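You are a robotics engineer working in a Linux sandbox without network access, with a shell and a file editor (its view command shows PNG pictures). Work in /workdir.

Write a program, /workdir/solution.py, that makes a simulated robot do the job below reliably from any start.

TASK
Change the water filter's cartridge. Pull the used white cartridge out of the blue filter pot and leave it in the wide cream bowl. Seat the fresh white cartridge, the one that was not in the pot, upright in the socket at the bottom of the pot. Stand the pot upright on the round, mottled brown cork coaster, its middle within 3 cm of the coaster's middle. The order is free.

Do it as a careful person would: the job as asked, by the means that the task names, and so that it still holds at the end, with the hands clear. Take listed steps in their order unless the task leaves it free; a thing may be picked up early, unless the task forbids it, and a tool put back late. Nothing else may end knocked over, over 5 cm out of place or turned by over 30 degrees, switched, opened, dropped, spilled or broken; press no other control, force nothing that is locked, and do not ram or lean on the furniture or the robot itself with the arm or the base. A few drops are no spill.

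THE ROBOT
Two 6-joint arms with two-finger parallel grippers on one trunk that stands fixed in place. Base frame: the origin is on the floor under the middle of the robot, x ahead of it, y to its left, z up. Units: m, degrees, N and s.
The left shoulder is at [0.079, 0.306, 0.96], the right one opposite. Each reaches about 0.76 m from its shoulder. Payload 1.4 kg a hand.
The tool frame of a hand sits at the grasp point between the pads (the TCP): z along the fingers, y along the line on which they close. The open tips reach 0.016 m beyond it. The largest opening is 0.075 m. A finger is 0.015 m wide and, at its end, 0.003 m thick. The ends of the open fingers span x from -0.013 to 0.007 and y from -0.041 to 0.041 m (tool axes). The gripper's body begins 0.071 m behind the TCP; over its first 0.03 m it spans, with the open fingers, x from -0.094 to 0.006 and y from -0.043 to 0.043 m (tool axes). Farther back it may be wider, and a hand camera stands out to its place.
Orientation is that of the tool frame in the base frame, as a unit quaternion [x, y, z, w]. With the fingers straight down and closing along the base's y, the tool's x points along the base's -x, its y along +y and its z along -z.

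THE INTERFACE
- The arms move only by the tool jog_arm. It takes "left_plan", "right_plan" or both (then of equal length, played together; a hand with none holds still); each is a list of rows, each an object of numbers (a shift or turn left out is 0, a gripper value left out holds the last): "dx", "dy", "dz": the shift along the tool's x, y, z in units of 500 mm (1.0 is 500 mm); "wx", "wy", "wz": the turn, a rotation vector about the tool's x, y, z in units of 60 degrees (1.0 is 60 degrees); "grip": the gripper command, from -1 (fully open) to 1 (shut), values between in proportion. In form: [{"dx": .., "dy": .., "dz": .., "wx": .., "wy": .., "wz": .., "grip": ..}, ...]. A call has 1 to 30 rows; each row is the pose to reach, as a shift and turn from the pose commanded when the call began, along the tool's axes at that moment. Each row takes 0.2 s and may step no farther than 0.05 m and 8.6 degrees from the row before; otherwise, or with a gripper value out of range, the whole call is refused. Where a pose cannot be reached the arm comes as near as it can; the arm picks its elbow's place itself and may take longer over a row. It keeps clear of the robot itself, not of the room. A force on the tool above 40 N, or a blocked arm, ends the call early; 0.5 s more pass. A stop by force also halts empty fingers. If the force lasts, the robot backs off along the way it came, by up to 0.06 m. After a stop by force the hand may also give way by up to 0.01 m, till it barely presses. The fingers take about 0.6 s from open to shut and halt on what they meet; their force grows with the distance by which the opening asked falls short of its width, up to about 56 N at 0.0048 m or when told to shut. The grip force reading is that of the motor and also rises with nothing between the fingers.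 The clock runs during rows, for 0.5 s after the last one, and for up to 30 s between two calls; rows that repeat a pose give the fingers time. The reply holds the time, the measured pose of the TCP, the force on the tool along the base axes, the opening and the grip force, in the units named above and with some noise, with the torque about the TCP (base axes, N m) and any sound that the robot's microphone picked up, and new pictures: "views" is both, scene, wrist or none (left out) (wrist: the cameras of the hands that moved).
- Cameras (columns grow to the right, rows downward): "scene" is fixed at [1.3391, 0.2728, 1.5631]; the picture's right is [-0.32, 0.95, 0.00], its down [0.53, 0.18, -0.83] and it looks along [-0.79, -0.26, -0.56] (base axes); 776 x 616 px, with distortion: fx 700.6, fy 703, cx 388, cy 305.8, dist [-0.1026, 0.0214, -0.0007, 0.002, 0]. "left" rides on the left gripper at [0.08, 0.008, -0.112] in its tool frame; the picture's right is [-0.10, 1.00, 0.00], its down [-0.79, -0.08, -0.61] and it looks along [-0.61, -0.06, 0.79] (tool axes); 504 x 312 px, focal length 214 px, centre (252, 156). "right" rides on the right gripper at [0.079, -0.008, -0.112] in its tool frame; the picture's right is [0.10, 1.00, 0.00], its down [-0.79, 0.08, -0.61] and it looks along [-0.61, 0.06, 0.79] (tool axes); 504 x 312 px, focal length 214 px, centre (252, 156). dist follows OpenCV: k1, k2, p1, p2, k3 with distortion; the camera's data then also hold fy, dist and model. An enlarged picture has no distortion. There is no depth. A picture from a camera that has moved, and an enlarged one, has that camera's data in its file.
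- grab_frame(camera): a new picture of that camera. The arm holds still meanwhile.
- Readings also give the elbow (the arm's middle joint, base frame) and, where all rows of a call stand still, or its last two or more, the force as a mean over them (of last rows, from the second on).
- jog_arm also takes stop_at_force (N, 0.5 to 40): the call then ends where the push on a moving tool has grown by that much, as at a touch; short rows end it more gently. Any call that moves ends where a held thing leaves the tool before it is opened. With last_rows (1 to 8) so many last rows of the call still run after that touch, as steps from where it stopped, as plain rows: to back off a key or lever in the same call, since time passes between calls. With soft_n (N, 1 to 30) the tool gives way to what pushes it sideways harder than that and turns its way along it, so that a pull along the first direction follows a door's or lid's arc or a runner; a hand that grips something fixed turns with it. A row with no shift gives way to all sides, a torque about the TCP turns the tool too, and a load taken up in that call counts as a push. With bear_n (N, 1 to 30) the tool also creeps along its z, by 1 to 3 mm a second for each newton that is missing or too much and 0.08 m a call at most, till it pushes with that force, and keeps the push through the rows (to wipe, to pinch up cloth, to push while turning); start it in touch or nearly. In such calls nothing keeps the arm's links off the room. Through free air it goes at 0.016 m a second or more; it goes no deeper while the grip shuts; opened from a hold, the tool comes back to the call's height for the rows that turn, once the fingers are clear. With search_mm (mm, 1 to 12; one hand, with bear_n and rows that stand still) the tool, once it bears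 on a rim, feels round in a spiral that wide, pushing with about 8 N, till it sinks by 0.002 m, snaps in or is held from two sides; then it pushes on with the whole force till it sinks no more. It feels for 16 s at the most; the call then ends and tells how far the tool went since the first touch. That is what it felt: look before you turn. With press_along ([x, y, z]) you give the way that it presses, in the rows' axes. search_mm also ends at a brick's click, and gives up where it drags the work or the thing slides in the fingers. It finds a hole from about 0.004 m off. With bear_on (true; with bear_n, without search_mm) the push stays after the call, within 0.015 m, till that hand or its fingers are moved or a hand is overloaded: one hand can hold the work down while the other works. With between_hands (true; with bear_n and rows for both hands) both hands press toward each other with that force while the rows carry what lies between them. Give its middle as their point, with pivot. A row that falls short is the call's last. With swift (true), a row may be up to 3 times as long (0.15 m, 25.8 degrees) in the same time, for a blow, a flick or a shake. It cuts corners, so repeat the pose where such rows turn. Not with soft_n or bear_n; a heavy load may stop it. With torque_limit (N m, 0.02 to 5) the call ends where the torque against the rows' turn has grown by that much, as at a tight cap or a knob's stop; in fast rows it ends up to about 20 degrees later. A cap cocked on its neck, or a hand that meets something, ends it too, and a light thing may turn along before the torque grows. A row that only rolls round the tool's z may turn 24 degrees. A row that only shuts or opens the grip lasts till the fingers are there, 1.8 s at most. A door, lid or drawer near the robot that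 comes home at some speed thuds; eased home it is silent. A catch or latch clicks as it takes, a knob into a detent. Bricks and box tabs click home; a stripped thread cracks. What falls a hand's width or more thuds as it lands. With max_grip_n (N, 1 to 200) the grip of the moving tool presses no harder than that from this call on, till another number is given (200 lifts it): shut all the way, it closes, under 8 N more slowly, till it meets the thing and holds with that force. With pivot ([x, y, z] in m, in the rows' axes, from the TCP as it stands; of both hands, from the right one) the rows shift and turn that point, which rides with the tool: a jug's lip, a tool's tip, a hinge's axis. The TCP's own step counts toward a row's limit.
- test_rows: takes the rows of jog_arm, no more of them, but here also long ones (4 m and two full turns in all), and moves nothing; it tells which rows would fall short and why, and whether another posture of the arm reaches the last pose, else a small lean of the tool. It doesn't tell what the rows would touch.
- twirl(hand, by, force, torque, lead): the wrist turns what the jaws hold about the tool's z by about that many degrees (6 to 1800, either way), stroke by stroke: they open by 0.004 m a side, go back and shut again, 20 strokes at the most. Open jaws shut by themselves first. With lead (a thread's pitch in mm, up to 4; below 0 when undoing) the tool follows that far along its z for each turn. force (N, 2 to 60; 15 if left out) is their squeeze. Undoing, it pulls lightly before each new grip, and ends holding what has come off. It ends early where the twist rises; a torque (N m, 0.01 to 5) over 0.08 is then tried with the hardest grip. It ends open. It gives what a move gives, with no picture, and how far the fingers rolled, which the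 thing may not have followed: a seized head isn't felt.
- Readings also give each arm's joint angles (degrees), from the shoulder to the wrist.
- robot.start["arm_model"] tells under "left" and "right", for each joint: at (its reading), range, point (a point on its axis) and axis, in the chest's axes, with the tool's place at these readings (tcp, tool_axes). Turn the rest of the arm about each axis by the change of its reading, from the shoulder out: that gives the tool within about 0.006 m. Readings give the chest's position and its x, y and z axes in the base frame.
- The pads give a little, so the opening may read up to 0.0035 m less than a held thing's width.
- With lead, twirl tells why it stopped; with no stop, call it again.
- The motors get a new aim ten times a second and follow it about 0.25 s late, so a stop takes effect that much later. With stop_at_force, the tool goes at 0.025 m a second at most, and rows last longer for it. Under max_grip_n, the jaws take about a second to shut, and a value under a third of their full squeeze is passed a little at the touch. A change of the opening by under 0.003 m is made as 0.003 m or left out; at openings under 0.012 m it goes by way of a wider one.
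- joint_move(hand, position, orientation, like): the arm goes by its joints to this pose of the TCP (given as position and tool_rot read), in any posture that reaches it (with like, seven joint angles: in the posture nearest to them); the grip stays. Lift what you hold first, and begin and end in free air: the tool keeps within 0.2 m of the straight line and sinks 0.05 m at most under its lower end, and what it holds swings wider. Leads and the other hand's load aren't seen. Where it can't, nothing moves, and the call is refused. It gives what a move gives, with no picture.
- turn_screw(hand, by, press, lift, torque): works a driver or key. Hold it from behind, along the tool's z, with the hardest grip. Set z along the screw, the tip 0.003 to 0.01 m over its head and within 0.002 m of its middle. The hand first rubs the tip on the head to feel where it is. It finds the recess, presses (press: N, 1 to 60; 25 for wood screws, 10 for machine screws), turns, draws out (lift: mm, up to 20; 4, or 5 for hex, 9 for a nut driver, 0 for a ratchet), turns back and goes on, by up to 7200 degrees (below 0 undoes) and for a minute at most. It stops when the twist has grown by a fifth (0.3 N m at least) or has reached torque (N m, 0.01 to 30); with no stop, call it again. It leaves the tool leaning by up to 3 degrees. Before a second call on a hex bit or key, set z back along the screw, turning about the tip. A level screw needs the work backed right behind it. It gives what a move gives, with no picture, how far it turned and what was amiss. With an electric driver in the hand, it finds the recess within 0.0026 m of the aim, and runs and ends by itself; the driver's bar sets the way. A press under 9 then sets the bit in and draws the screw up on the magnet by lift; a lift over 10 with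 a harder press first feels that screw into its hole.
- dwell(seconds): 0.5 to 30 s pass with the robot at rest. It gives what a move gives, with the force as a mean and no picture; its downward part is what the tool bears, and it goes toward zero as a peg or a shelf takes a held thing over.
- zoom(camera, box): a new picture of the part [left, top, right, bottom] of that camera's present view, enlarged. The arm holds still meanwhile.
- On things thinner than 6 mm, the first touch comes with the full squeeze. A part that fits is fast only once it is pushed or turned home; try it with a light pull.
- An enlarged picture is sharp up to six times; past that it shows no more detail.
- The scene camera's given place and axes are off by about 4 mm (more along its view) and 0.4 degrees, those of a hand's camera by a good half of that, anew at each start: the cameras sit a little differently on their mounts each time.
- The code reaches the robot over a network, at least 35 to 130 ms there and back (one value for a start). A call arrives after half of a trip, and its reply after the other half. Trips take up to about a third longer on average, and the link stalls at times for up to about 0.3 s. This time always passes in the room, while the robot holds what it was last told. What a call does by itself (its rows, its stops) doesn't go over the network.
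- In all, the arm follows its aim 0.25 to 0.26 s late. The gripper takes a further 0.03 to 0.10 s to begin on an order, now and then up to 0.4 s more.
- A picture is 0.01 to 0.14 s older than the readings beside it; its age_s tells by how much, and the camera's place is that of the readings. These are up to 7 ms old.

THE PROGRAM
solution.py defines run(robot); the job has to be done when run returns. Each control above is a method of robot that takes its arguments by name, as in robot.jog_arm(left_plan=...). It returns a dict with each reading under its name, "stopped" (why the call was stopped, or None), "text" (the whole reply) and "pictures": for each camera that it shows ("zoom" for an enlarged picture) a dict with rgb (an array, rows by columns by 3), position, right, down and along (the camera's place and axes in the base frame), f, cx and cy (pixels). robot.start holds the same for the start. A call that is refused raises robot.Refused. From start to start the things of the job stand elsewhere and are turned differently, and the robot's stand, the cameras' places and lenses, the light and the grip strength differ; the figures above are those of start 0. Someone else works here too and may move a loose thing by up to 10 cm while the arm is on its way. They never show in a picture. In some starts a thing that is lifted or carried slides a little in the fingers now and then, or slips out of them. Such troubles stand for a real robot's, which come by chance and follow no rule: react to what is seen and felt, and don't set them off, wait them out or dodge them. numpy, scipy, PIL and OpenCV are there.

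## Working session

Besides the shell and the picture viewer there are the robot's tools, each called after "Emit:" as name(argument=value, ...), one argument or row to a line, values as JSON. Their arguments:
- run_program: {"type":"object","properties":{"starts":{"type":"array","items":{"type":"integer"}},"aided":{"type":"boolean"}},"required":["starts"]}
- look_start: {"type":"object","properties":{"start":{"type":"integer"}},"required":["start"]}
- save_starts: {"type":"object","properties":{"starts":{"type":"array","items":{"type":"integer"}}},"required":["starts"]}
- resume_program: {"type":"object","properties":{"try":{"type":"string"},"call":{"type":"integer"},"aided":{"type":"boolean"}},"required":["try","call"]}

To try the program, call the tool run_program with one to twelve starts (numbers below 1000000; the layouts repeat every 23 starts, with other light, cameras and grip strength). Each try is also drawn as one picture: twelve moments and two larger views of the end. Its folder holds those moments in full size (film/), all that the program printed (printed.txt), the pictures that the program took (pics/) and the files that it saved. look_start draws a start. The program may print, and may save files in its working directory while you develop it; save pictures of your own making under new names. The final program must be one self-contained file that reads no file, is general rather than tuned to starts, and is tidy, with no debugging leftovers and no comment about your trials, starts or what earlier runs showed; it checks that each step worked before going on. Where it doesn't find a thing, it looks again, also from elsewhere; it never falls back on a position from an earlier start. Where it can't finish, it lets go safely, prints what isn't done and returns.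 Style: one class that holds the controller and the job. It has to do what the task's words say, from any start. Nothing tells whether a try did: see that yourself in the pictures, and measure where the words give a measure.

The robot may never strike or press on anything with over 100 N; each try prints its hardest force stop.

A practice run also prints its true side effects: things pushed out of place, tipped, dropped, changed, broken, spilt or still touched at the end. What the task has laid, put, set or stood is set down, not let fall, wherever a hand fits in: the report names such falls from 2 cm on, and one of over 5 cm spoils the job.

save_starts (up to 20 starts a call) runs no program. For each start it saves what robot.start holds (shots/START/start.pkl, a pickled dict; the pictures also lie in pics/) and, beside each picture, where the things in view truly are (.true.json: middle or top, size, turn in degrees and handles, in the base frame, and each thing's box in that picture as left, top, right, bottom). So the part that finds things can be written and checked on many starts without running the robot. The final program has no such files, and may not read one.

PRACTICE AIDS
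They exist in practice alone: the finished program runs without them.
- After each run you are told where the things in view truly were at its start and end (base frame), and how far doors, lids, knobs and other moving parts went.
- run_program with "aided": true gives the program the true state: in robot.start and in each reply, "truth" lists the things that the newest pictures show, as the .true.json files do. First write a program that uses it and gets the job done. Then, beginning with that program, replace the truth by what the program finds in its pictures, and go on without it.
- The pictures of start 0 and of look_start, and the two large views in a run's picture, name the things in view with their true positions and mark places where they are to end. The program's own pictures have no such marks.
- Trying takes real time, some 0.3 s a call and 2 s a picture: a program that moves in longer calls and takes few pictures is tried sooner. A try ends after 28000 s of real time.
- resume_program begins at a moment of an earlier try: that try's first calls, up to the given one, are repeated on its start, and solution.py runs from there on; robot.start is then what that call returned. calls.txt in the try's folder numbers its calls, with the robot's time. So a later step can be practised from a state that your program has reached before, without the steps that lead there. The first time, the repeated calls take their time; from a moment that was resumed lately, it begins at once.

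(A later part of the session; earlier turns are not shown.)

View /workdir/runs/013_start12/film.png

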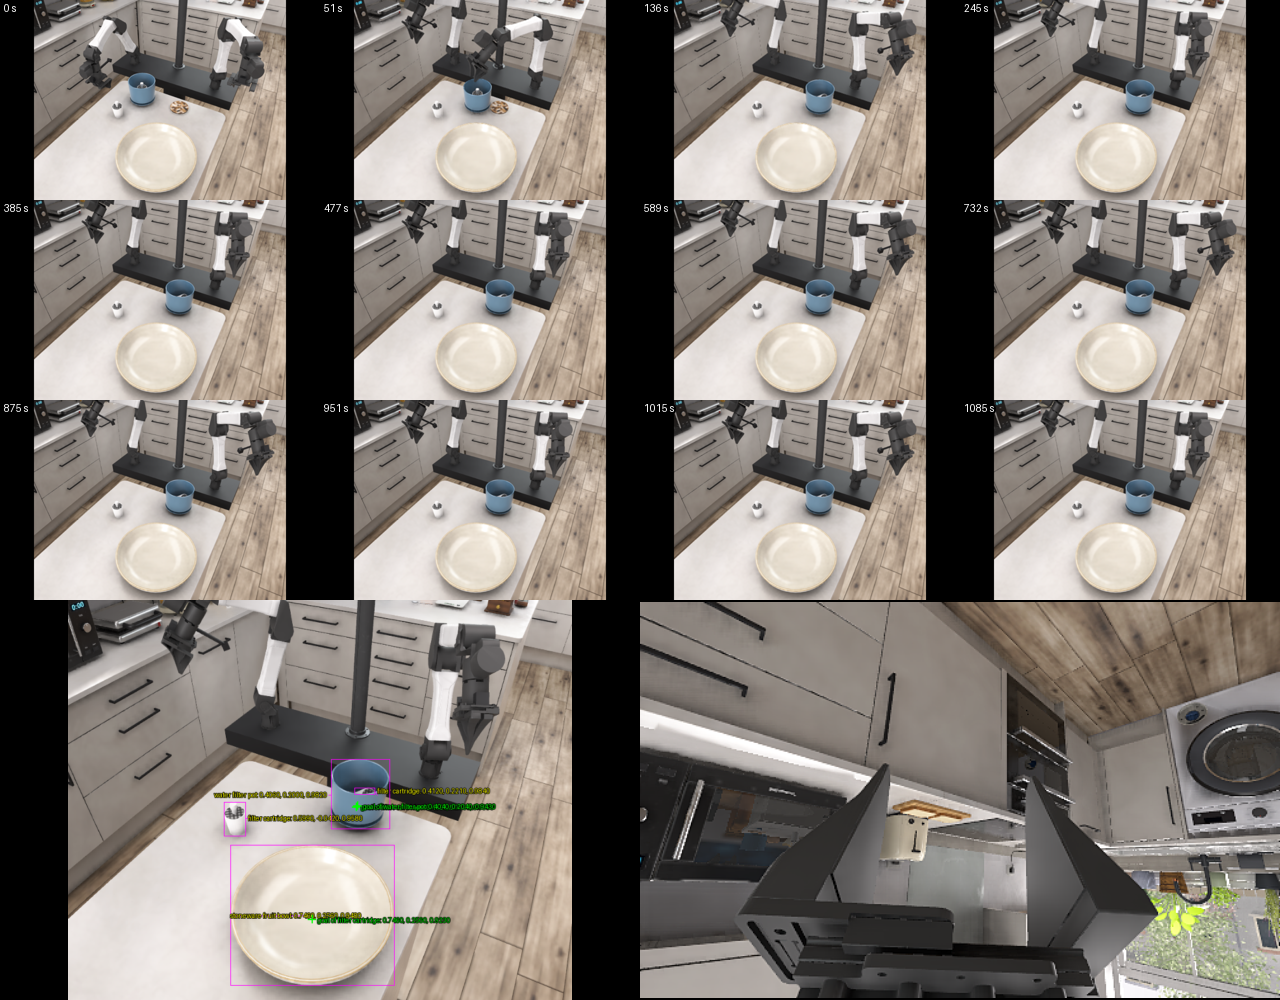

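```bash
cd /workdir && wc -l src/* && cat src/a_head.py src/b_vision.py src/c_arm.py
```

```text
   56 src/a_head.py
  254 src/b_vision.py
  251 src/c_arm.py
   81 src/d_search.py
  260 src/e_control.py
  214 src/ee_look.py
  177 src/f_plan.py
  245 src/g_job.py
 1538 total
"""Change the water filter's cartridge and stand the pot on the cork coaster.

All things are solids of revolution. They are found by fitting their outlines to the pictures:
roughly with the scene camera, then with the camera of the hand that is about to touch them.
Lengths are in metres; angles are in degrees unless they are joint angles (radians).
"""
import itertools
from collections import Counter
from functools import partial
from types import SimpleNamespace as Record

import cv2
import numpy as np
from scipy.spatial.transform import Rotation

UP = np.array([0.0, 0.0, 1.0])
HANDS = ("left", "right")
COUNTER_Z = 0.914
WORK_AREA = ((0.2, 1.1), (-0.8, 0.7))      # the ranges of x and y in which things are sought

# A shape has an outer and an inner profile (heights, radii) and the edges that it shows.
# A ring is (radius, height, arc seen from above, arc seen from below, cue), a side is
# (radius, height, radius, height, cue); the cue tells how the picture changes across that edge, going outward.
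POT = Record(
    radius=0.070, height=0.124,
    outer=([0.0, 0.012, 0.020, 0.124], [0.058, 0.0658, 0.0655, 0.0696]),
    inner=([0.018, 0.019, 0.124], [0.0, 0.061, 0.0657]),
    rings=[(0.0693, 0.1235, "far", "near", "less blue"), (0.0657, 0.124, "all", "none", "lighter"),
           (0.0658, 0.0115, "near", "near", "less blue")],
    sides=[(0.0659, 0.030, 0.0695, 0.120, "less blue")])
CARTRIDGE = Record(
    radius=0.026, height=0.088,
    outer=([0.0, 0.060, 0.0601, 0.072, 0.077, 0.088], [0.020, 0.026, 0.006, 0.006, 0.009, 0.008]),
    inner=None,
    rings=[(0.0243, 0.060, "all", "none", "lighter"), (0.026, 0.060, "none", "near", "any"),
           (0.020, 0.0, "near", "all", "any"), (0.008, 0.088, "far", "near", "any")],
    sides=[(0.020, 0.0, 0.026, 0.060, "any"), (0.009, 0.077, 0.008, 0.088, "any")])
BOWL = Record(
    radius=0.158, height=0.067,
    outer=([0.0, 0.015, 0.035, 0.055, 0.067], [0.075, 0.110, 0.140, 0.154, 0.156]),
    inner=([0.006, 0.0061, 0.018, 0.035, 0.050, 0.067], [0.0, 0.075, 0.105, 0.130, 0.143, 0.151]),
    rings=[(0.157, 0.0665, "far", "near", "any"), (0.158, 0.063, "near", "none", "less warm")], sides=[])
COASTER = Record(
    radius=0.048, height=0.006, outer=([0.0, 0.006], [0.048, 0.048]), inner=None,
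    rings=[(0.048, 0.006, "far", "none", "less warm"), (0.048, 0.0, "near", "none", "less warm")], sides=[])

SOCKET_FLOOR, SOCKET_TOP = 0.020, 0.036    # above the pot's foot
KNOB, WAIST = 0.082, 0.038                 # where the pads can take a cartridge, above its foot
LYING = 84.3                               # the lean of a cartridge that lies on its tapered side
FULL_OPENING, GRIP_OPENING = 0.075, 0.040
STANDOFF = 0.04                            # how far back along the fingers a hand stops before it closes in
CARRY, OVER_POT = 0.028, 0.145             # how high a foot is carried, and lifted to pass the pot's rim
UNFIT = 100.0                              # the cost of a pose that cannot be taken
SHAPES = {"pot": POT, "bowl": BOWL, "coaster": COASTER, "used": CARTRIDGE, "fresh": CARTRIDGE}
TITLES = {"pot": "the pot", "bowl": "the bowl", "coaster": "the coaster",
          "used": "the used cartridge", "fresh": "the fresh cartridge"}


# ---------------------------------------------------------------- geometry

def unit(v):
    v = np.asarray(v, float)
    return v / np.maximum(np.linalg.norm(v, axis=-1, keepdims=True), 1e-12)


def turn(rotvec):
    return Rotation.from_rotvec(rotvec).as_matrix()


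def rotvec(matrix):
    return Rotation.from_matrix(matrix).as_rotvec()


def nearest_rotation(matrix):
    u, _, vt = np.linalg.svd(matrix)
    return u @ vt


def angle_between(a, b):
    return float(np.degrees(np.arccos(np.clip(unit(a) @ unit(b), -1, 1))))


def turn_onto(a, b):
    """The smallest rotation that takes direction a to direction b."""
    return turn(unit(np.cross(a, b)) * np.radians(angle_between(a, b)))


def heading(azimuth):
    angle = np.radians(azimuth)
    return np.stack([np.cos(angle), np.sin(angle), 0 * angle], -1)


def flat_distance(a, b):
    return float(np.linalg.norm((np.asarray(a) - b)[:2]))


def body(shape, foot, axis=UP):
    """A shape placed with the middle of its foot at a point and its axis along a direction."""
    return Record(shape=shape, foot=np.array(foot, float), axis=unit(axis))


def cylindrical(thing, points):
    """Distance from a thing's axis and height above its foot."""
    d = points - thing.foot
    height = d @ thing.axis
    return np.sqrt(np.maximum((d * d).sum(-1) - height ** 2, 0)), height


def inside(thing, points, shrink=0.0):
    radius, height = cylindrical(thing, points)
    shape = thing.shape
    solid = (height > shrink) & (height < shape.height - shrink)
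    solid &= radius < np.interp(height, *shape.outer) - shrink
    if shape.inner:
        solid &= radius > np.interp(height, *shape.inner) - (height < shape.inner[0][0])
    return solid


# ---------------------------------------------------------------- pictures

def make_view(picture):
    axes = nearest_rotation(np.array([picture["right"], picture["down"], picture["along"]], float))
    rgb = np.asarray(picture["rgb"], np.float32)
    return Record(rgb=rgb, eye=np.array(picture["position"], float), axes=axes,
                  focal=np.array([picture["f"], picture.get("fy", picture["f"])]),
                  centre=np.array([picture["cx"], picture["cy"]]) - 0.5,
                  dist=picture.get("dist"), size=np.array(rgb.shape[1::-1]), slopes={},
                  mask=np.zeros(rgb.shape[:2], np.float32))


def project(view, points):
    """Pixels of points; those behind or far beside the camera land outside the picture."""
    d = (np.asarray(points) - view.eye) @ view.axes.T
    x, y = (d[..., k] / np.maximum(d[..., 2], 1e-4) for k in (0, 1))
    if view.dist is not None:
        k1, k2, p1, p2, k3 = view.dist
        rr = np.minimum(x * x + y * y, 1.2)
        gain = 1 + rr * (k1 + rr * (k2 + rr * k3))
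        x, y = (x * gain + 2 * p1 * x * y + p2 * (rr + 2 * x * x),
                y * gain + 2 * p2 * x * y + p1 * (rr + 2 * y * y))
    return np.stack([x, y], -1) * view.focal + view.centre


def pixels_per_metre(view, point):
    return view.focal[0] / max((point - view.eye) @ view.axes[2], 0.02)


def in_picture(view, pixels, margin=2):
    return ((pixels > margin) & (pixels < view.size - 1 - margin)).all(-1)


def sample(image, pixels):
    """Bilinear samples of an image, zero outside it."""
    flat = np.clip(pixels, -9, 9999).reshape(-1, 2).astype(np.float32)
    grid = np.pad(flat, ((0, 512 - len(flat) % 512), (0, 0))).reshape(-1, 512, 2)
    values = cv2.remap(image, grid, None, cv2.INTER_LINEAR)
    return values.reshape(-1, *image.shape[2:])[:len(flat)].reshape(pixels.shape[:-1] + image.shape[2:])


def tones(view, blur):
    """Lightness, blueness and greenness on log scales, so that a colour cast only shifts them."""
    r, g, b = np.moveaxis(np.log(cv2.GaussianBlur(view.rgb, (0, 0), blur) + 14), -1, 0)
    return np.dstack([(r + g + b) / 3, b - r, g - (r + b) / 2])


def edge_strength(view, blur, pixels, normals, cues):
    """How plainly (0 to 1) the expected edge shows at pixels[i, ...] across normals[i]."""
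    if blur not in view.slopes:
        image = tones(view, blur)
        gain = 2.5 * np.hypot(blur, 1.0) / 8
        view.slopes[blur] = [cv2.Sobel(image, -1, dx, 1 - dx, scale=gain) for dx in (1, 0)]
    gx, gy = (sample(g, pixels) for g in view.slopes[blur])
    nx, ny = (normals[:, k].reshape((-1,) + (1,) * (gx.ndim - 1)) for k in (0, 1))
    across, along = gx * nx + gy * ny, gy * nx - gx * ny
    strength = np.zeros(pixels.shape[:-1], np.float32)
    for cue in set(cues):
        pick = cues == cue
        if cue == "any":
            step, skew = (np.linalg.norm(g[pick], axis=-1) for g in (across, along))
        else:
            channel, sign = {"lighter": (0, 1), "darker": (0, -1), "less blue": (1, -1), "less warm": (1, 1)}[cue]
            step, skew = np.maximum(sign * across[pick][..., channel], 0), along[pick][..., channel]
        strength[pick] = step / (step + 0.12) * step ** 2 / (step ** 2 + 2 * skew ** 2 + 1e-6)
    return strength


def outline(view, thing, others=(), count=48, whole=False):
    """Points on a thing's edges, their outward normals in the picture and their cues.

    Those that cannot be seen are left out; with whole, only those that the thing itself hides.
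    """
    axis, shape = thing.axis, thing.shape
    distance, eye_height = cylindrical(thing, view.eye)
    front = unit(view.eye - thing.foot - eye_height * axis)
    side = np.cross(axis, front)
    points, tangents, inward, cues = [], [], [], []
    for radius, height, from_above, from_below, cue in shape.rings:
        n = max(16, int(count * np.sqrt(radius / shape.radius)))
        angles = (np.arange(n) + 0.5) * 2 * np.pi / n
        nearness = np.cos(angles) - radius / max(distance, radius)
        arc = from_above if eye_height > height + 0.06 * distance else from_below
        angles = angles[(arc == "all") | (arc == np.where(nearness > 0, "near", "far"))]
        out = np.outer(np.cos(angles), front) + np.outer(np.sin(angles), side)
        points.append(thing.foot + height * axis + radius * out)
        tangents.append(np.cross(axis, out))
        inward.append(-out)
        cues += [cue] * len(angles)
    for r0, h0, r1, h1, cue in shape.sides:
        cosine = (r0 + (r1 - r0) / (h1 - h0) * (eye_height - h0)) / max(distance, 1e-6)
        if abs(cosine) > 0.9:
            continue
        share = np.linspace(0.1, 0.9, max(3, int(count / 4 * (h1 - h0) / shape.height)))
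        for sign in (-1, 1):
            out = cosine * front + sign * np.sqrt(1 - cosine ** 2) * side
            run = (h1 - h0) * axis + (r1 - r0) * out
            points.append(thing.foot + h0 * axis + r0 * out + np.outer(share, run))
            tangents.append(np.tile(unit(run), (len(share), 1)))
            inward.append(np.tile(-out, (len(share), 1)))
            cues += [cue] * len(share)
    points, tangents, inward = (np.vstack(a) for a in (points, tangents, inward))
    pixels = project(view, points)
    normals = unit(project(view, points + 1e-4 * tangents) - pixels)[:, ::-1] * [1, -1]
    normals *= -np.sign(((project(view, points + 1e-4 * inward) - pixels) * normals).sum(-1))[:, None]
    seen = in_sight(view.eye, points, [thing]) if whole else visible(view, points, [thing, *others])
    return points[seen], normals[seen], np.array(cues)[seen]


def in_sight(eye, points, things):
    """Which points the things do not hide from an eye."""
    reach = np.minimum(np.linalg.norm(eye - points, axis=-1), 0.3)
    rays = points[:, None] + (unit(eye - points) * reach[:, None])[:, None] * np.linspace(0.01, 1, 120)[:, None]
    seen = np.ones(len(points), bool)
    for thing in things:
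        seen &= ~inside(thing, rays, 0.0007).any(1)
    return seen


def visible(view, points, things):
    """Which points lie in the picture and are hidden neither by the things nor by the view's mask."""
    pixels = project(view, points)
    return in_picture(view, pixels) & (sample(view.mask, pixels) < 0.5) & in_sight(view.eye, points, things)


def middle(thing):
    return thing.foot + thing.axis * thing.shape.height / 2


def slide_to_edges(view, thing, others, span):
    """Shift a thing across and along the line of sight, up to span, to where its outline fits best."""
    scale = pixels_per_metre(view, middle(thing))
    step = max(1.5, span * scale / 16)
    ticks = np.arange(-16, 17) * step
    ticks = ticks[np.abs(ticks) <= span * scale + 1]
    shifts = np.stack(np.meshgrid(ticks, ticks), -1).reshape(-1, 2)
    sight = middle(thing) - view.eye
    best = (-1.0, thing)
    for depth in (0.0, -0.4 * span, 0.4 * span):
        trial = body(thing.shape, thing.foot + depth * unit(sight), thing.axis)
        points, normals, cues = outline(view, trial, others)
        if len(points) < 8:
            continue
        pixels = project(view, points)[:, None] + shifts
        scores = edge_strength(view, round(0.7 * step, 0), pixels, normals, cues).mean(0)
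        scores *= 1 - 0.1 * (shifts ** 2).sum(1) / (span * scale) ** 2
        k = np.argmax(scores)
        if scores[k] > best[0]:
            best = (scores[k], body(thing.shape, trial.foot + shifts[k] / scale @ view.axes[:2], thing.axis))
    return best[1]


def fit(view, guess, others=(), span=0.02, shift_spread=(0.02, 0.02, 0.02), lean_spread=5.0):
    """Fit a thing's pose to the edges of a picture, near a guess that is trusted as the spreads say.

    The result also tells the share of its outline that the picture bears out (support)
    and the number of outline points in view (count).
    """
    thing = slide_to_edges(view, guess, others, span) if span else guess
    scale = pixels_per_metre(view, middle(thing))
    prior = 1 / np.r_[shift_spread, [np.radians(lean_spread)] * 3] ** 2
    fine = max(0.35, 0.0002 * scale)
    support, count = 0.0, 0
    for width in (0.006, 0.004, 0.003, 0.002, 0.0015, 0.0015):
        width = max(2.5, width * scale * max(1.0, thing.shape.radius / 0.06))
        points, normals, cues = outline(view, thing, others, 96)
        count = len(points)
        if count < 12:
            support = 0.0
            break
        pixels = project(view, points)
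        offsets = np.linspace(-width, width, 41)
        strength = edge_strength(view, max(0.7, round(width / 6)),
                                 pixels[:, None] + offsets[:, None] * normals[:, None], normals, cues)
        peak = np.argmax(strength * (1 - 0.3 * (offsets / width) ** 2), axis=1)
        top = strength[np.arange(count), peak]
        crest = np.maximum(strength - 0.85 * top[:, None], 0) * (np.abs(np.arange(41) - peak[:, None]) < 9) + 1e-9
        found = (crest * offsets).sum(1) / crest.sum(1)
        weight = np.clip((top - 0.08) / 0.3, 0, 1)
        shifting = np.stack([((project(view, points + 1e-4 * e) - pixels) * normals).sum(1) / 1e-4
                             for e in np.eye(3)], 1)
        slope = np.hstack([shifting, np.cross(points - middle(thing), shifting)])
        so_far = np.r_[middle(thing) - middle(guess), np.cross(guess.axis, thing.axis)]
        change = np.zeros(6)
        for tolerance in (width, width / 2, width / 4, width / 4):
            w = weight / (1 + ((found - slope @ change) / tolerance) ** 2) ** 2 / (4 * fine) ** 2
            change = np.linalg.solve(slope.T @ (slope * w[:, None]) + np.diag(prior),
                                     slope.T @ (w * found) - prior * so_far)
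        axis = turn(change[3:]) @ thing.axis
        thing = body(thing.shape, middle(thing) + change[:3] - axis * thing.shape.height / 2, axis)
        support = float(np.mean((top > 0.15) & (np.abs(found - slope @ change) < width / 2.5)))
    return Record(**vars(body(thing.shape, thing.foot, thing.axis)), support=support, count=count)


# ---------------------------------------------------------------- arms

def make_arm(model, chest, camera, tool_position, tool_axes):
    """Link lengths, joint limits and the camera's housing of one arm.

    Its joint angles are: azimuth, rise of the upper arm, bend of the elbow, bend of the wrist,
    sideways swing of the hand and roll.
    """
    base, shoulder, _, elbow, wrist, swing, roll = np.array(model["point"]) + chest
    axes = nearest_rotation(np.array(model["tool_axes"]).T)
    tcp = np.array(model["tcp"]) + chest
    hinge = roll + axes[:, 2] * ((swing - roll) @ axes[:, 2])
    corners = np.array(list(itertools.product((-0.011, 0.011), (-0.011, 0.011), (-0.024, -0.002))))
    arm = Record(base=np.r_[base[:2], shoulder[2]], offset=flat_distance(shoulder, base),
                 upper=np.linalg.norm(elbow - shoulder), fore=np.linalg.norm(wrist - elbow),
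                 link=np.linalg.norm(hinge - wrist), hinge=axes.T @ (hinge - tcp),
                 camera=(camera.eye + corners @ camera.axes - tool_position) @ tool_axes)
    joints, _ = solve_joints(arm, tcp, axes)
    travel = np.radians(np.delete(np.array(model["range"]) - np.array(model["at"])[:, None], 2, axis=0))
    out = heading(np.degrees(joints[0]))
    senses = np.sign([model["axis"][0][2], -1, 1, 1, np.dot(model["axis"][5], out), model["axis"][6] @ axes[:, 2]])
    arm.limits = np.sort(joints[:, None] + senses[:, None] * travel, axis=1)
    return arm


def solve_joints(arm, position, axes):
    """Joint angles for tool poses, and how much farther the arm could stretch."""
    hinge = position + axes @ arm.hinge - arm.base
    azimuth = np.arctan2(hinge[..., 1], hinge[..., 0])
    out = heading(np.degrees(azimuth))
    x, z = axes[..., 0], axes[..., 2]
    pitch = np.arctan2(z[..., 2], (z * out).sum(-1))
    swing = np.arcsin(np.clip((z * np.cross(UP, out)).sum(-1), -1, 1))
    far = (hinge * out).sum(-1) - arm.offset - arm.link * np.cos(pitch)
    high = hinge[..., 2] - arm.link * np.sin(pitch)
    stretch = np.hypot(far, high)
    bend = np.arccos(np.clip((stretch ** 2 - arm.upper ** 2 - arm.fore ** 2) / (2 * arm.upper * arm.fore), -1, 0.995))
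    rise = np.arctan2(high, far) + np.arctan2(arm.fore * np.sin(bend), arm.upper + arm.fore * np.cos(bend))
    level_x = np.sin(pitch)[..., None] * out - np.cos(pitch)[..., None] * UP
    roll = np.arctan2((x * np.cross(z, level_x)).sum(-1), (x * level_x).sum(-1))
    return np.stack([azimuth, rise, bend, rise - bend - pitch, swing, roll], -1), arm.upper + arm.fore - stretch


def solve_pose(arm, joints):
    """The tool's position and axes for joint angles, and the shoulder, elbow, wrist and hinge."""
    azimuth, rise, bend, wrist, swing, roll = (joints[..., k, None] for k in range(6))
    out = heading(np.degrees(azimuth[..., 0]))
    pitch = rise - bend - wrist
    points = [arm.base + arm.offset * out]
    for length, angle in ((arm.upper, rise), (arm.fore, rise - bend), (arm.link, pitch)):
        points.append(points[-1] + length * (np.cos(angle) * out + np.sin(angle) * UP))
    z = np.cos(swing) * (np.cos(pitch) * out + np.sin(pitch) * UP) + np.sin(swing) * np.cross(UP, out)
    level_x = np.sin(pitch) * out - np.cos(pitch) * UP
    x = np.cos(roll) * level_x + np.sin(roll) * np.cross(z, level_x)
    axes = np.stack([x, np.cross(z, x), z], -1)
    return points[-1] - axes @ arm.hinge, axes, np.stack(points, -2)


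def within_reach(arm, position, axes):
    """The nearest tool poses that the arm can take."""
    return solve_pose(arm, np.clip(solve_joints(arm, position, axes)[0], *(arm.limits + [0.01, -0.01]).T))[:2]


def azimuth_of(arm, point):
    d = np.asarray(point) - arm.base
    return np.degrees(np.arctan2(d[..., 1], d[..., 0]))


def tool_axes(azimuth, tilt, roll=0.0):
    """Tool axes with the fingers tilted from straight down toward an azimuth, then rolled."""
    angles = np.stack(np.broadcast_arrays(azimuth, 180.0 - np.asarray(tilt), roll), -1)
    return Rotation.from_euler("ZYZ", angles, degrees=True).as_matrix()


def stance(azimuth, lean=0.0, spin=0.0):
    """A thing's forward, left and up axes: facing an azimuth, its foot swung forward by lean, then spun."""
    angles = np.stack(np.broadcast_arrays(azimuth, -np.asarray(lean), spin), -1)
    return Rotation.from_euler("ZYZ", angles, degrees=True).as_matrix()


def upright(thing):
    return thing.axis[2] > 0.9


def foot_azimuth(thing):
    """The direction in which the foot of a leaning or lying thing points."""
    return np.degrees(np.arctan2(-thing.axis[1], -thing.axis[0]))


def lying(centre, azimuth, level=COUNTER_Z):
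    """A cartridge that lies on a level surface with its middle over a point."""
    axis = stance(azimuth, LYING)[:, 2]
    foot = centre[:2] - axis[:2] * CARTRIDGE.height / 2
    return body(CARTRIDGE, [*foot, level + CARTRIDGE.outer[1][0]], axis)


def leaning(centre, azimuth, lean):
    """A cartridge with its middle at a point."""
    axis = stance(azimuth, lean)[:, 2]
    return body(CARTRIDGE, centre - axis * CARTRIDGE.height / 2, axis)


def rested(seen, like):
    """A measured thing, put right so that it stands or lies as another does, on the same surface."""
    if upright(like):
        return body(like.shape, [*seen.foot[:2], like.foot[2]])
    return lying(middle(seen), foot_azimuth(seen), like.foot[2] - CARTRIDGE.outer[1][0])


def moved(thing, position, axes):
    """A thing given in a tool's frame, in the base frame."""
    return body(thing.shape, position + axes @ thing.foot, axes @ thing.axis)


def in_tool_frame(thing, position, axes):
    return body(thing.shape, (thing.foot - position) @ axes, thing.axis @ axes)


def as_gripped(thing, position, axes):
    """A thing in the tool's frame once the pads have shut; they square a cartridge up with themselves."""
    load = in_tool_frame(thing, position, axes)
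    if thing.shape is CARTRIDGE:
        height, axis = -load.foot @ load.axis, unit(load.axis * [1, 0, 1])
        load = body(CARTRIDGE, (load.foot + height * load.axis) * [1, 0, 1] - height * axis, axis)
    return load


def opening_for(load):
    """How wide the fingers open to let go of a load."""
    return FULL_OPENING if -load.foot @ load.axis < (KNOB + WAIST) / 2 else GRIP_OPENING


def tool_for(load, foot, frame):
    """Tool poses that put a load's foot at a point, in a stance; the pads close along its left axis."""
    left = unit([0, 1, 0] - load.axis[1] * load.axis)
    axes = frame @ np.array([np.cross(left, load.axis), left, load.axis])
    return foot - axes @ load.foot, axes


def backed(pose, distance):
    """Tool poses drawn back along the fingers."""
    return pose[0] - distance * pose[1][..., 2], pose[1]


def grid(*values):
    """All combinations of the values, as one flat array for each argument."""
    return [a.ravel() for a in np.meshgrid(*values, indexing="ij")]


def tightness(room, ample):
    """A cost that grows from zero as room falls short of ample, and is UNFIT when there is none."""
    return np.clip(1 - room / ample, 0, 1) ** 2 + UNFIT * (room <= 0)


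def straight(start, end):
    """Tool poses, close together, along a straight line."""
    shift, twist = end[0] - start[0], rotvec(end[1] @ start[1].T)
    count = int(max(np.linalg.norm(shift) / 0.008, np.linalg.norm(twist) / 0.03)) + 2
    share = np.linspace(0, 1, count)[:, None]
    return start[0] + share * shift, turn(share * twist) @ start[1]


def joined(paths):
    return tuple(np.concatenate(part) for part in zip(*paths))


def paced(path, step):
    """Poses along a path, one for each row: at most step apart, and closer at both ends."""
    positions, axes = path
    twists = rotvec(axes[1:] @ np.swapaxes(axes[:-1], 1, 2))
    rows = np.maximum(np.linalg.norm(np.diff(positions, axis=0), axis=1) / step,
                      np.linalg.norm(twists, axis=1) / min(0.11, 4 * step))
    done = np.r_[0, np.cumsum(rows + 1e-9)]
    count = int(np.ceil(done[-1])) + 2 * (done[-1] > 2)
    speed = np.minimum(1, np.minimum(np.arange(1, count + 1), np.arange(count, 0, -1)) / 3)
    index = np.interp(np.cumsum(speed) / speed.sum() * done[-1], done, np.arange(len(done)))
    k = np.minimum(index.astype(int), len(twists) - 1)
    share = (index - k)[:, None]
    return positions[k] + share * (positions[k + 1] - positions[k]), turn(share * twists[k]) @ axes[k]


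def hand_balls(arm, opening):
    """Balls (x, y, z, radius in the tool frame) that cover the hand; the first four are the fingers' ends."""
    half = opening / 2
    balls = [(x, sign * (half + y), z, radius) for x, y, z, radius in
             ((-0.002, 0.002, 0.008, 0.008), (-0.006, 0.005, -0.010, 0.011), (-0.009, 0.009, -0.030, 0.014),
              (-0.010, 0.014, -0.055, 0.016), (-0.040, 0.012, -0.055, 0.016)) for sign in (-1, 1)]
    balls += [(x, y, -0.087, 0.019) for x in (-0.013, -0.045, -0.078) for y in (-0.028, 0.0, 0.028)]
    balls += [(arm.hinge[0], 0.0, z, 0.033) for z in (-0.12, -0.15)]
    housing = arm.camera.mean(0)
    balls += [(*(housing + share * (np.array([-0.02, 0.0, -0.135]) - housing)), 0.007) for share in (0.25, 0.5, 0.75)]
    return np.array(balls + [(*corner, 0.001) for corner in arm.camera])


def arm_balls(arm, position, axes, opening):
    """Centres and radii of balls that cover the hand and the links at tool poses."""
    balls = hand_balls(arm, opening)
    chain = solve_pose(arm, solve_joints(arm, position, axes)[0])[2]
    links = [chain[..., k, :] * (1 - share) + chain[..., k + 1, :] * share + (k == 1) * 0.015 * UP
             for k, n in enumerate((6, 7, 2)) for share in np.arange(1, n + 1) / n]
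    centres = np.concatenate([position[..., None, :] + balls[:, :3] @ np.swapaxes(axes, -1, -2),
                              np.stack(links, -2)], -2)
    return centres, np.r_[balls[:, 3], np.full(len(links), 0.038)]


def gap(thing, points, hollow=False):
    """Distance of points from a thing, below zero inside it. A pot counts as filled unless hollow."""
    radius, height = cylindrical(thing, points)
    shape = thing.shape
    if shape is BOWL:
        depth = height - np.interp(radius, shape.inner[1][1:], shape.inner[0][1:])
        near_rim = np.hypot(radius - 0.154, height - 0.063) - 0.005
        return np.where(radius < 0.154, np.minimum(0.8 * depth, near_rim),
                        np.where(height < 0.063, radius - shape.radius, near_rim))
    beside, above = radius - shape.radius, np.abs(height - shape.height / 2) - shape.height / 2
    if hollow and shape is POT:
        beside = np.maximum(beside, np.interp(height, *shape.inner) - radius)
    return np.where(np.maximum(beside, above) > 0, np.hypot(np.maximum(beside, 0), np.maximum(above, 0)),
                    np.maximum(beside, above))


def surface_points(thing):
    """Points round a thing at each height of its profile."""
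    first = unit(np.cross(thing.axis, [0.3, 0.9, 0.1]))
    angles = np.linspace(0, 2 * np.pi, 12, endpoint=False)
    ring = np.outer(np.cos(angles), first) + np.outer(np.sin(angles), np.cross(thing.axis, first))
    return np.vstack([thing.foot + height * thing.axis + radius * ring for height, radius in zip(*thing.shape.outer)])


def mask_balls(view, centres, radii):
    """Mark the parts of a view that balls hide."""
    for centre, radius in zip(centres, radii):
        if (centre - view.eye) @ view.axes[2] > 0.05:
            pixel = tuple(int(c) for c in np.clip(project(view, centre), -9999, 9999))
            cv2.circle(view.mask, pixel, int(radius * pixels_per_metre(view, centre)) + 1, 1.0, -1)


def masked(view, things, window=None):
    """A view in which the pot and cartridges among things, and all outside a window of points, count as hidden."""
    def cover(points):
        corners = np.clip(project(view, points), -9999, 9999).astype(np.int32)
        return cv2.fillConvexPoly(np.zeros_like(view.mask), cv2.convexHull(corners), 1.0)

    parts = [view.mask] if window is None else [view.mask, 1 - cover(window)]
    for thing in things:
        if thing.shape in (POT, CARTRIDGE):
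            points = surface_points(thing)
            parts.append(cover(points + 0.007 * unit(points - middle(thing))))
    return Record(**{**vars(view), "mask": np.max(parts, axis=0)})
```

```bash
cd /workdir && cat src/d_search.py src/e_control.py
```

```text
# ---------------------------------------------------------------- searching a whole picture

def circle(radius, height, count=12):
    return radius * heading(np.arange(count) * 360 / count) + height * UP


def against_counter(view, things):
    """A view's tones less those of the counter, which are taken from round things that stand on it."""
    image = tones(view, 1.0)
    points = np.vstack([thing.foot * [1, 1, 0] + circle(thing.shape.radius + 0.04, COUNTER_Z, 60) for thing in things])
    points = points[visible(view, points, things)]
    return image - np.median(sample(image, project(view, points)) if len(points) else image.reshape(-1, 3), axis=0)


def white_knob(image, view, shape, feet, axis):
    """Whether something white shows where the knob of a cartridge at each foot would be."""
    pixels = project(view, feet + KNOB * axis + circle(0.004, 0.0, 6)[:, None])
    light, blue, _ = np.moveaxis(sample(image, pixels), -1, 0)
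    return ((sample(view.mask, pixels) < 0.5) & (light > -0.6) & (np.abs(blue) < 0.25)).all(0)


def colours_on_counter(image, view, shape, feet, axis):
    """How well (0 to 1) the colours at each foot suit a shape that rests on the counter."""
    def seen(offsets):
        pixels = project(view, feet + offsets[:, None])
        weight = in_picture(view, pixels) * (1 - sample(view.mask, pixels))
        return sample(image, pixels), weight / (weight.sum(0) + 0.5)

    def mean(offsets):
        values, weight = seen(offsets)
        return (values * weight[..., None]).sum(0).T

    if shape is BOWL:
        values, weight = seen(np.vstack([circle(0.12, 0.04, 16), circle(0.06, 0.02, 8)]))
        cream = (np.abs(values[..., 0]) < 0.6) & (values[..., 1] < 0.02) & (values[..., 1] > -0.45)
        return np.clip((weight * cream).sum(0) / 0.8, 0, 1)
    values, weight = seen(circle(shape.radius + 0.016 + 0.03 * (axis[2] < 0.9), 0.0, 16) * [1, 1, 0])
    bare = (weight * (np.abs(values[..., 1]) < 0.13) * (np.abs(values[..., 0]) < 0.55)).sum(0)
    on_counter = np.clip(bare / 0.6, 0, 1)
    if shape is COASTER:
        _, blue, _ = mean(np.vstack([circle(0.042, 0.006, 16), circle(0.025, 0.006, 8)]))
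        return on_counter * np.clip(-blue / 0.3, 0, 1)
    light, blue, _ = mean(np.outer([0.02, 0.03, 0.04], axis))
    white = np.clip(2 - np.abs(blue) / 0.15, 0, 1) * np.clip((light + 0.9) / 0.4, 0, 1)
    if axis[2] < 0.9:
        return on_counter * white
    mesh, blue, _ = mean(circle(0.016, 0.06))
    return on_counter * white * np.clip(-mesh / 0.3, 0, 1) * np.clip(2 - np.abs(blue) / 0.2, 0, 1)


def search(view, models, area, colours=None, before=None):
    """The likeliest poses of a thing within an area (x range, y range) of a view, best first.

    The models give its possible poses with its middle over the origin. Edges count, and what the
    function colours makes of them; with an earlier view of the same camera, only edges that are new.
    """
    ticks = np.arange(-12, 13) * 0.004
    offsets = np.stack(np.meshgrid(ticks, ticks, [0.0]), -1).reshape(-1, 3)
    found = []
    for model, x, y in itertools.product(models, *(np.arange(low + 0.05, high + 0.049, 0.1) for low, high in area)):
        thing = body(model.shape, model.foot + [x, y, 0.0], model.axis)
        if not in_picture(view, project(view, middle(thing)), -0.1 * pixels_per_metre(view, middle(thing))):
            continue
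        points, normals, cues = outline(view, thing, count=32, whole=True)
        pixels = project(view, points[:, None] + offsets)
        strength = edge_strength(view, 1.5, pixels, normals, cues)
        if before is not None:
            strength = np.maximum(strength - edge_strength(before, 1.5, pixels, normals, cues), 0)
        open_view = in_picture(view, pixels) * (1 - sample(view.mask, pixels))
        score = (strength * open_view).sum(0) / (0.7 * open_view.sum(0) + 0.3 * len(points))
        if colours:
            score *= colours(view, thing.shape, thing.foot + offsets, thing.axis)
        found.append((score.max(), body(thing.shape, thing.foot + offsets[np.argmax(score)], thing.axis)))
    best = []
    for score, thing in sorted(found, key=lambda entry: -entry[0]):
        if score > 0.08 and len(best) < 14 and all(
                flat_distance(middle(thing), middle(other)) > 0.03 or thing.axis @ other.axis < 0.7 for other in best):
            best.append(thing)
    return best


class CartridgeChange:
    """The controller and the job. A step that goes wrong raises RuntimeError and is planned anew."""

    def __init__(self, robot):
        self.robot = robot
        self.reading = robot.start
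        self.scene = make_view(robot.start["pictures"]["scene"])
        self.scene_shift = np.zeros(3)
        self.arms, self.lenses = {}, {}
        for hand in HANDS:
            position, axes = self.read_pose(hand)
            lens = make_view(robot.start["pictures"][hand])
            self.arms[hand] = make_arm(robot.start["arm_model"][hand], np.array(robot.start["chest position"]),
                                       lens, position, axes)
            lens.eye, lens.axes = (lens.eye - position) @ axes, lens.axes @ axes
            self.lenses[hand] = lens
        self.aims = {hand: self.read_pose(hand) for hand in HANDS}
        # How far each hand truly hangs below its reading, and how it is turned about its outward and left axes.
        self.droop = {hand: Record(drop=0.005, twist=np.radians([0.0, 1.0, 0.0])) for hand in HANDS}
        self.things = {}      # where things were last seen or left
        self.astray = {}      # where things were before they went missing
        self.ground = []      # points of the counter that things have stood on
        self.held = None
        self.troubles = Counter()
        self.chance = np.random.default_rng(0)

    # ------------------------------------------------------------ what is known

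    def read_pose(self, hand):
        return (np.array(self.reading[hand + "_position"]),
                Rotation.from_quat(self.reading[hand + "_tool_rot"]).as_matrix())

    def with_droop(self, hand, position, axes, sign=1):
        """The true pose for a read one; with sign -1 the reverse."""
        droop = self.droop[hand]
        twist = stance(azimuth_of(self.arms[hand], position)) @ droop.twist
        return position - sign * droop.drop * UP, turn(sign * twist) @ axes

    def pose(self, hand):
        return self.with_droop(hand, *self.read_pose(hand))

    def width(self, hand):
        return self.reading[hand + "_width"]

    def load(self, hand):
        return self.held.load if self.held and self.held.hand == hand else None

    def carried(self):
        """The held thing in the base frame."""
        return moved(self.held.load, *self.pose(self.held.hand))

    def others(self, *names):
        """All things that lie about, but for the named ones."""
        names += (self.held.name,) if self.held else ()
        if "pot" in names:
            names += tuple(self.contents("pot"))
        return [thing for name, thing in self.things.items() if name not in names]

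    def in_view(self, *names):
        """The things that could hide the named ones."""
        things = {**self.things, **({self.held.name: self.carried()} if self.held else {})}
        return [thing for name, thing in things.items() if name not in names]

    def last_pose(self, name):
        return self.things.get(name) or self.astray.get(name)

    def holds(self, vessel, thing):
        """Whether a thing is a cartridge in the pot or in the bowl, whichever is named."""
        pose = self.last_pose(vessel)
        return (vessel in ("pot", "bowl") and pose is not None and thing.shape is CARTRIDGE
                and flat_distance(middle(thing), pose.foot) < 0.8 * pose.shape.radius)

    def contents(self, vessel):
        return [name for name, thing in self.things.items() if self.holds(vessel, thing)]

    def place(self, name, thing):
        """Note a thing's new pose; what is in it goes along."""
        for content in self.contents(name):
            self.things[content].foot += thing.foot - self.last_pose(name).foot
        self.things[name] = body(thing.shape, thing.foot, thing.axis)
        self.astray.pop(name, None)

    def lose(self, name):
        if name in self.things:
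            self.astray[name] = self.things.pop(name)

    def on_coaster(self):
        return ("pot" in self.things and "coaster" in self.things
                and flat_distance(self.things["pot"].foot, self.things["coaster"].foot) < 0.018)

    def seated(self, name):
        if "pot" not in self.things or name not in self.contents("pot"):
            return False
        offset = self.things[name].foot - self.things["pot"].foot - SOCKET_FLOOR * UP
        return abs(offset[2]) < 0.008 and np.hypot(*offset[:2]) < 0.01 and angle_between(self.things[name].axis, UP) < 9

    # ------------------------------------------------------------ what is possible

    def clearance(self, hand, pose, things, opening, load=None, hollow=False):
        """The least distance of an arm and its load from the counter and the things, for each pose."""
        points, radii = arm_balls(self.arms[hand], *pose, opening)
        if load is not None:
            extra = pose[0][..., None, :] + surface_points(load) @ np.swapaxes(pose[1], -1, -2)
            points, radii = np.concatenate([points, extra], -2), np.r_[radii, np.zeros(extra.shape[-2])]
        room = (points[..., 2] - radii).min(-1) - COUNTER_Z
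        for thing in things:
            room = np.minimum(room, (gap(thing, points, hollow) - radii).min(-1))
        return room

    def reach_cost(self, hand, pose):
        arm = self.arms[hand]
        joints, slack = solve_joints(arm, *self.with_droop(hand, *pose, -1))
        spare = np.minimum(joints - arm.limits[:, 0], arm.limits[:, 1] - joints).min(-1)
        return tightness(slack, 0.02) + tightness(spare, np.radians(7))

    def pose_cost(self, hand, poses, things, opening, load=None, hollow=False):
        """For each pose: zero if it is easy, more near the arm's limits or near things, UNFIT beyond."""
        cost = self.reach_cost(hand, poses)
        ok = cost < UNFIT
        if ok.any():
            room = self.clearance(hand, (poses[0][ok], poses[1][ok]), things, opening, load, hollow)
            cost[ok] += tightness(room, 0.015)
        return cost

    def hiding_cost(self, hand, pose, name):
        """A cost for the share of a thing that others hide from a hand's camera at a pose."""
        eye, points = pose[0] + pose[1] @ self.lenses[hand].eye, surface_points(self.things[name])[::5]
        return 4 * np.mean(~in_sight(eye, points, self.others(name, "coaster")))

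    def variety(self, count):
        """Small costs by chance, so that what went wrong is not tried in just the same way again."""
        return 0.15 * min(sum(self.troubles.values()), 5) * self.chance.random(count)

    # ------------------------------------------------------------ moving

    def send(self, hand, rows, aim):
        """Play rows that end at an aim; raises if they end early or the held thing is lost."""
        lead = self.aims[hand][0] - self.read_pose(hand)[0]
        self.reading = self.robot.jog_arm(**{hand + "_plan": rows})
        stopped, short = self.reading["stopped"], "out of reach" in self.reading["text"]
        position, axes = self.read_pose(hand)
        self.aims[hand] = (position, axes) if stopped else (position + lead, axes) if short else aim
        if self.load(hand) and self.width(hand) < 0.4 * self.held.width:
            name, thing, self.held = self.held.name, self.carried(), None
            self.place(name, body(thing.shape, [*thing.foot[:2], COUNTER_Z]))
            if thing.shape is CARTRIDGE:
                self.lose(name)
            raise RuntimeError(f"{TITLES[name]} slipped out of the fingers")
        if stopped or short:
            raise RuntimeError(stopped or f"the {hand} hand cannot reach that far")

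    def follow(self, hand, path, step, relax=False):
        """Play a path from the present pose on.

        The soft joints trail their aim. That lead is kept, or with relax given up along the way.
        """
        positions, axes = paced(self.with_droop(hand, *path, -1), step)
        (position, frame), (aim, aim_axes) = self.read_pose(hand), self.aims[hand]
        relax = relax or np.linalg.norm(aim - position) > 0.06
        if relax and len(positions) < 4:
            positions, axes = (np.concatenate([part, [part[-1]] * 3]) for part in (positions, axes))
        share = np.linspace(1, 0 if relax else 1, len(positions) + 1)[1:, None]
        positions, axes = within_reach(self.arms[hand], positions + share * (aim - position),
                                       turn(share * rotvec(aim_axes @ frame.T)) @ axes)
        for first in range(0, len(positions), 29):
            part, (aim, aim_axes) = slice(first, first + 29), self.aims[hand]
            values = np.hstack([(positions[part] - aim) @ aim_axes / 0.5,
                                np.degrees(rotvec(aim_axes.T @ axes[part])) / 60])
            rows = [dict(zip(("dx", "dy", "dz", "wx", "wy", "wz"), row)) for row in values.tolist()]
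            self.send(hand, rows + rows[-1:], (positions[part][-1], axes[part][-1]))

    def miss(self, hand, goal):
        """How far the grasp point, or the foot of a held cartridge, is from where a pose would have it."""
        (position, axes), load = self.pose(hand), self.load(hand)
        point = load.foot if load and load.shape is CARTRIDGE else np.zeros(3)
        return np.linalg.norm(position - goal[0] + (axes - goal[1]) @ point)

    def line(self, hand, goal, step=0.015, within=0.004, tries=4):
        """Go straight to a pose, and make up for what the soft joints leave short."""
        for _ in range(tries):
            if self.miss(hand, goal) < within:
                break
            self.follow(hand, straight(self.pose(hand), goal), step)

    def shift(self, hand, offset, step=0.012):
        position, axes = self.pose(hand)
        self.follow(hand, straight((position, axes), (position + offset, axes)), step)

    def routes(self, hand, start, goal, level):
        """Ways between two poses: straight, round the side, low, over the top and, unless level, by the joints."""
        arm = self.arms[hand]
        side = np.cross(UP, unit((goal[0] - start[0]) * [1, 1, 0]))
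        half = tuple(part[len(part) // 2] for part in straight(start, goal))
        low, high = sorted([start[0][2], goal[0][2]])
        vias = [[], *([(half[0] + offset * side, half[1])] for offset in (-0.12, -0.06, 0.06, 0.12))]
        vias += [[(np.r_[position[:2], height], axes) for position, axes in (start, goal)]
                 for height in (low, high, high + 0.04, high + 0.08, high + 0.14)]
        vias += [[(np.r_[half[0][:2], height], half[1])] for height in (low, high)]
        routes = [joined(map(straight, [start, *via], [*via, goal])) for via in vias]
        if not level:
            ends = [solve_joints(arm, *self.with_droop(hand, *pose, -1))[0] for pose in (start, goal)]
            vias = [[[], [q + [0, 0.2, 0, 0, 0, 0]], [q + [0, 0.45, 0, 0, 0, 0]],
                     [q + [0, 0.3, 0, 0, 0, 0], np.r_[q[0], 1.85, 1.4, 1.1, 0, 0]]] for q in ends]
            for out, back in itertools.product(*vias):
                stops = [ends[0], *out, *back[::-1], ends[1]]
                joints = np.vstack([np.linspace(a, b, int(np.abs(b - a).max() / 0.02) + 2)
                                    for a, b in zip(stops, stops[1:])])
                routes.append(self.with_droop(hand, *solve_pose(arm, joints)[:2]))
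        return routes

    def travel(self, hand, goal, step=0.03):
        """Go to a pose by the shortest way that keeps clear of things; loads are kept low and the pot level."""
        load = self.load(hand)
        level = load is not None and load.shape is POT
        things = self.others(*(["coaster"] if load is None or level else []))
        best = Record(cost=UNFIT / 10, route=None)
        for route in self.routes(hand, self.pose(hand), goal, level):
            reach = np.minimum(self.reach_cost(hand, route), 3)
            route = self.with_droop(hand, *within_reach(self.arms[hand], *self.with_droop(hand, *route, -1)))
            room = self.clearance(hand, route, things, self.width(hand), load)
            covered = np.r_[0, np.cumsum(np.linalg.norm(np.diff(route[0], axis=0), axis=1))]
            wanted = np.minimum(room[0] + 0.15 * covered, room[-1] + 0.15 * (covered[-1] - covered))
            cost = (covered[-1] + 40 * np.max(np.minimum(wanted, 0.024 if load else 0.03) - room)
                    + 0.2 * (reach.max() - max(reach[0], reach[-1])) + (2 * route[0][:, 2].mean() if load else 0)
                    + UNFIT * (room.min() < min(0.002, room[0] - 0.002, room[-1] - 0.002)))
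            if cost < best.cost:
                best = Record(cost=cost, route=route)
        if best.route is None:
            raise RuntimeError(f"there is no clear way for the {hand} hand")
        self.follow(hand, best.route, step, relax=load is None)
        self.line(hand, goal, within=0.008, tries=3)
        if self.miss(hand, goal) > 0.03:
            raise RuntimeError(f"the {hand} hand did not arrive")

    def set_opening(self, hand, opening):
        if abs(self.width(hand) - opening) > 0.004:
            self.send(hand, [{"grip": 1 - 2 * opening / FULL_OPENING}] * 3, self.aims[hand])

    def park(self, hand, elsewhere=False):
        """Fold an arm outward, where it hides the least from the scene camera."""
        height = self.pose(hand)[0][2] - COUNTER_Z
        if height < 0.06:
            self.shift(hand, (0.07 - height) * UP, 0.03)
        arm = self.arms[hand]
        azimuths = np.sign(arm.base[1]) * np.array([25.0, 50.0, 75.0, 100.0, 120.0])
        poses = arm.base * [1, 1, 0] + 0.27 * heading(azimuths) + 1.13 * UP, tool_axes(azimuths, 40.0)
        marks = [surface_points(thing) for thing in self.things.values()]
        x, y = grid(np.arange(0.35, 0.9, 0.05), np.arange(-0.5, 0.4, 0.05))
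        marks.append(np.stack([x, y, 0 * x + COUNTER_Z], -1))
        centres, radii = arm_balls(arm, *poses, self.width(hand))
        costs = np.abs(azimuths) / 2000 + self.pose_cost(hand, poses, self.others(), self.width(hand))
        for points in marks:
            beside = np.cross((centres - self.scene.eye)[:, :, None], unit(points - self.scene.eye))
            costs += (np.linalg.norm(beside, axis=-1) < radii[:, None] + 0.02).any(1).mean(-1)
        present = np.linalg.norm(poses[0] - self.pose(hand)[0], axis=1) < 0.03
        k = np.argmin(costs + (UNFIT if elsewhere else -0.05) * present)
        if not present[k]:
            self.travel(hand, (poses[0][k], poses[1][k]))
```

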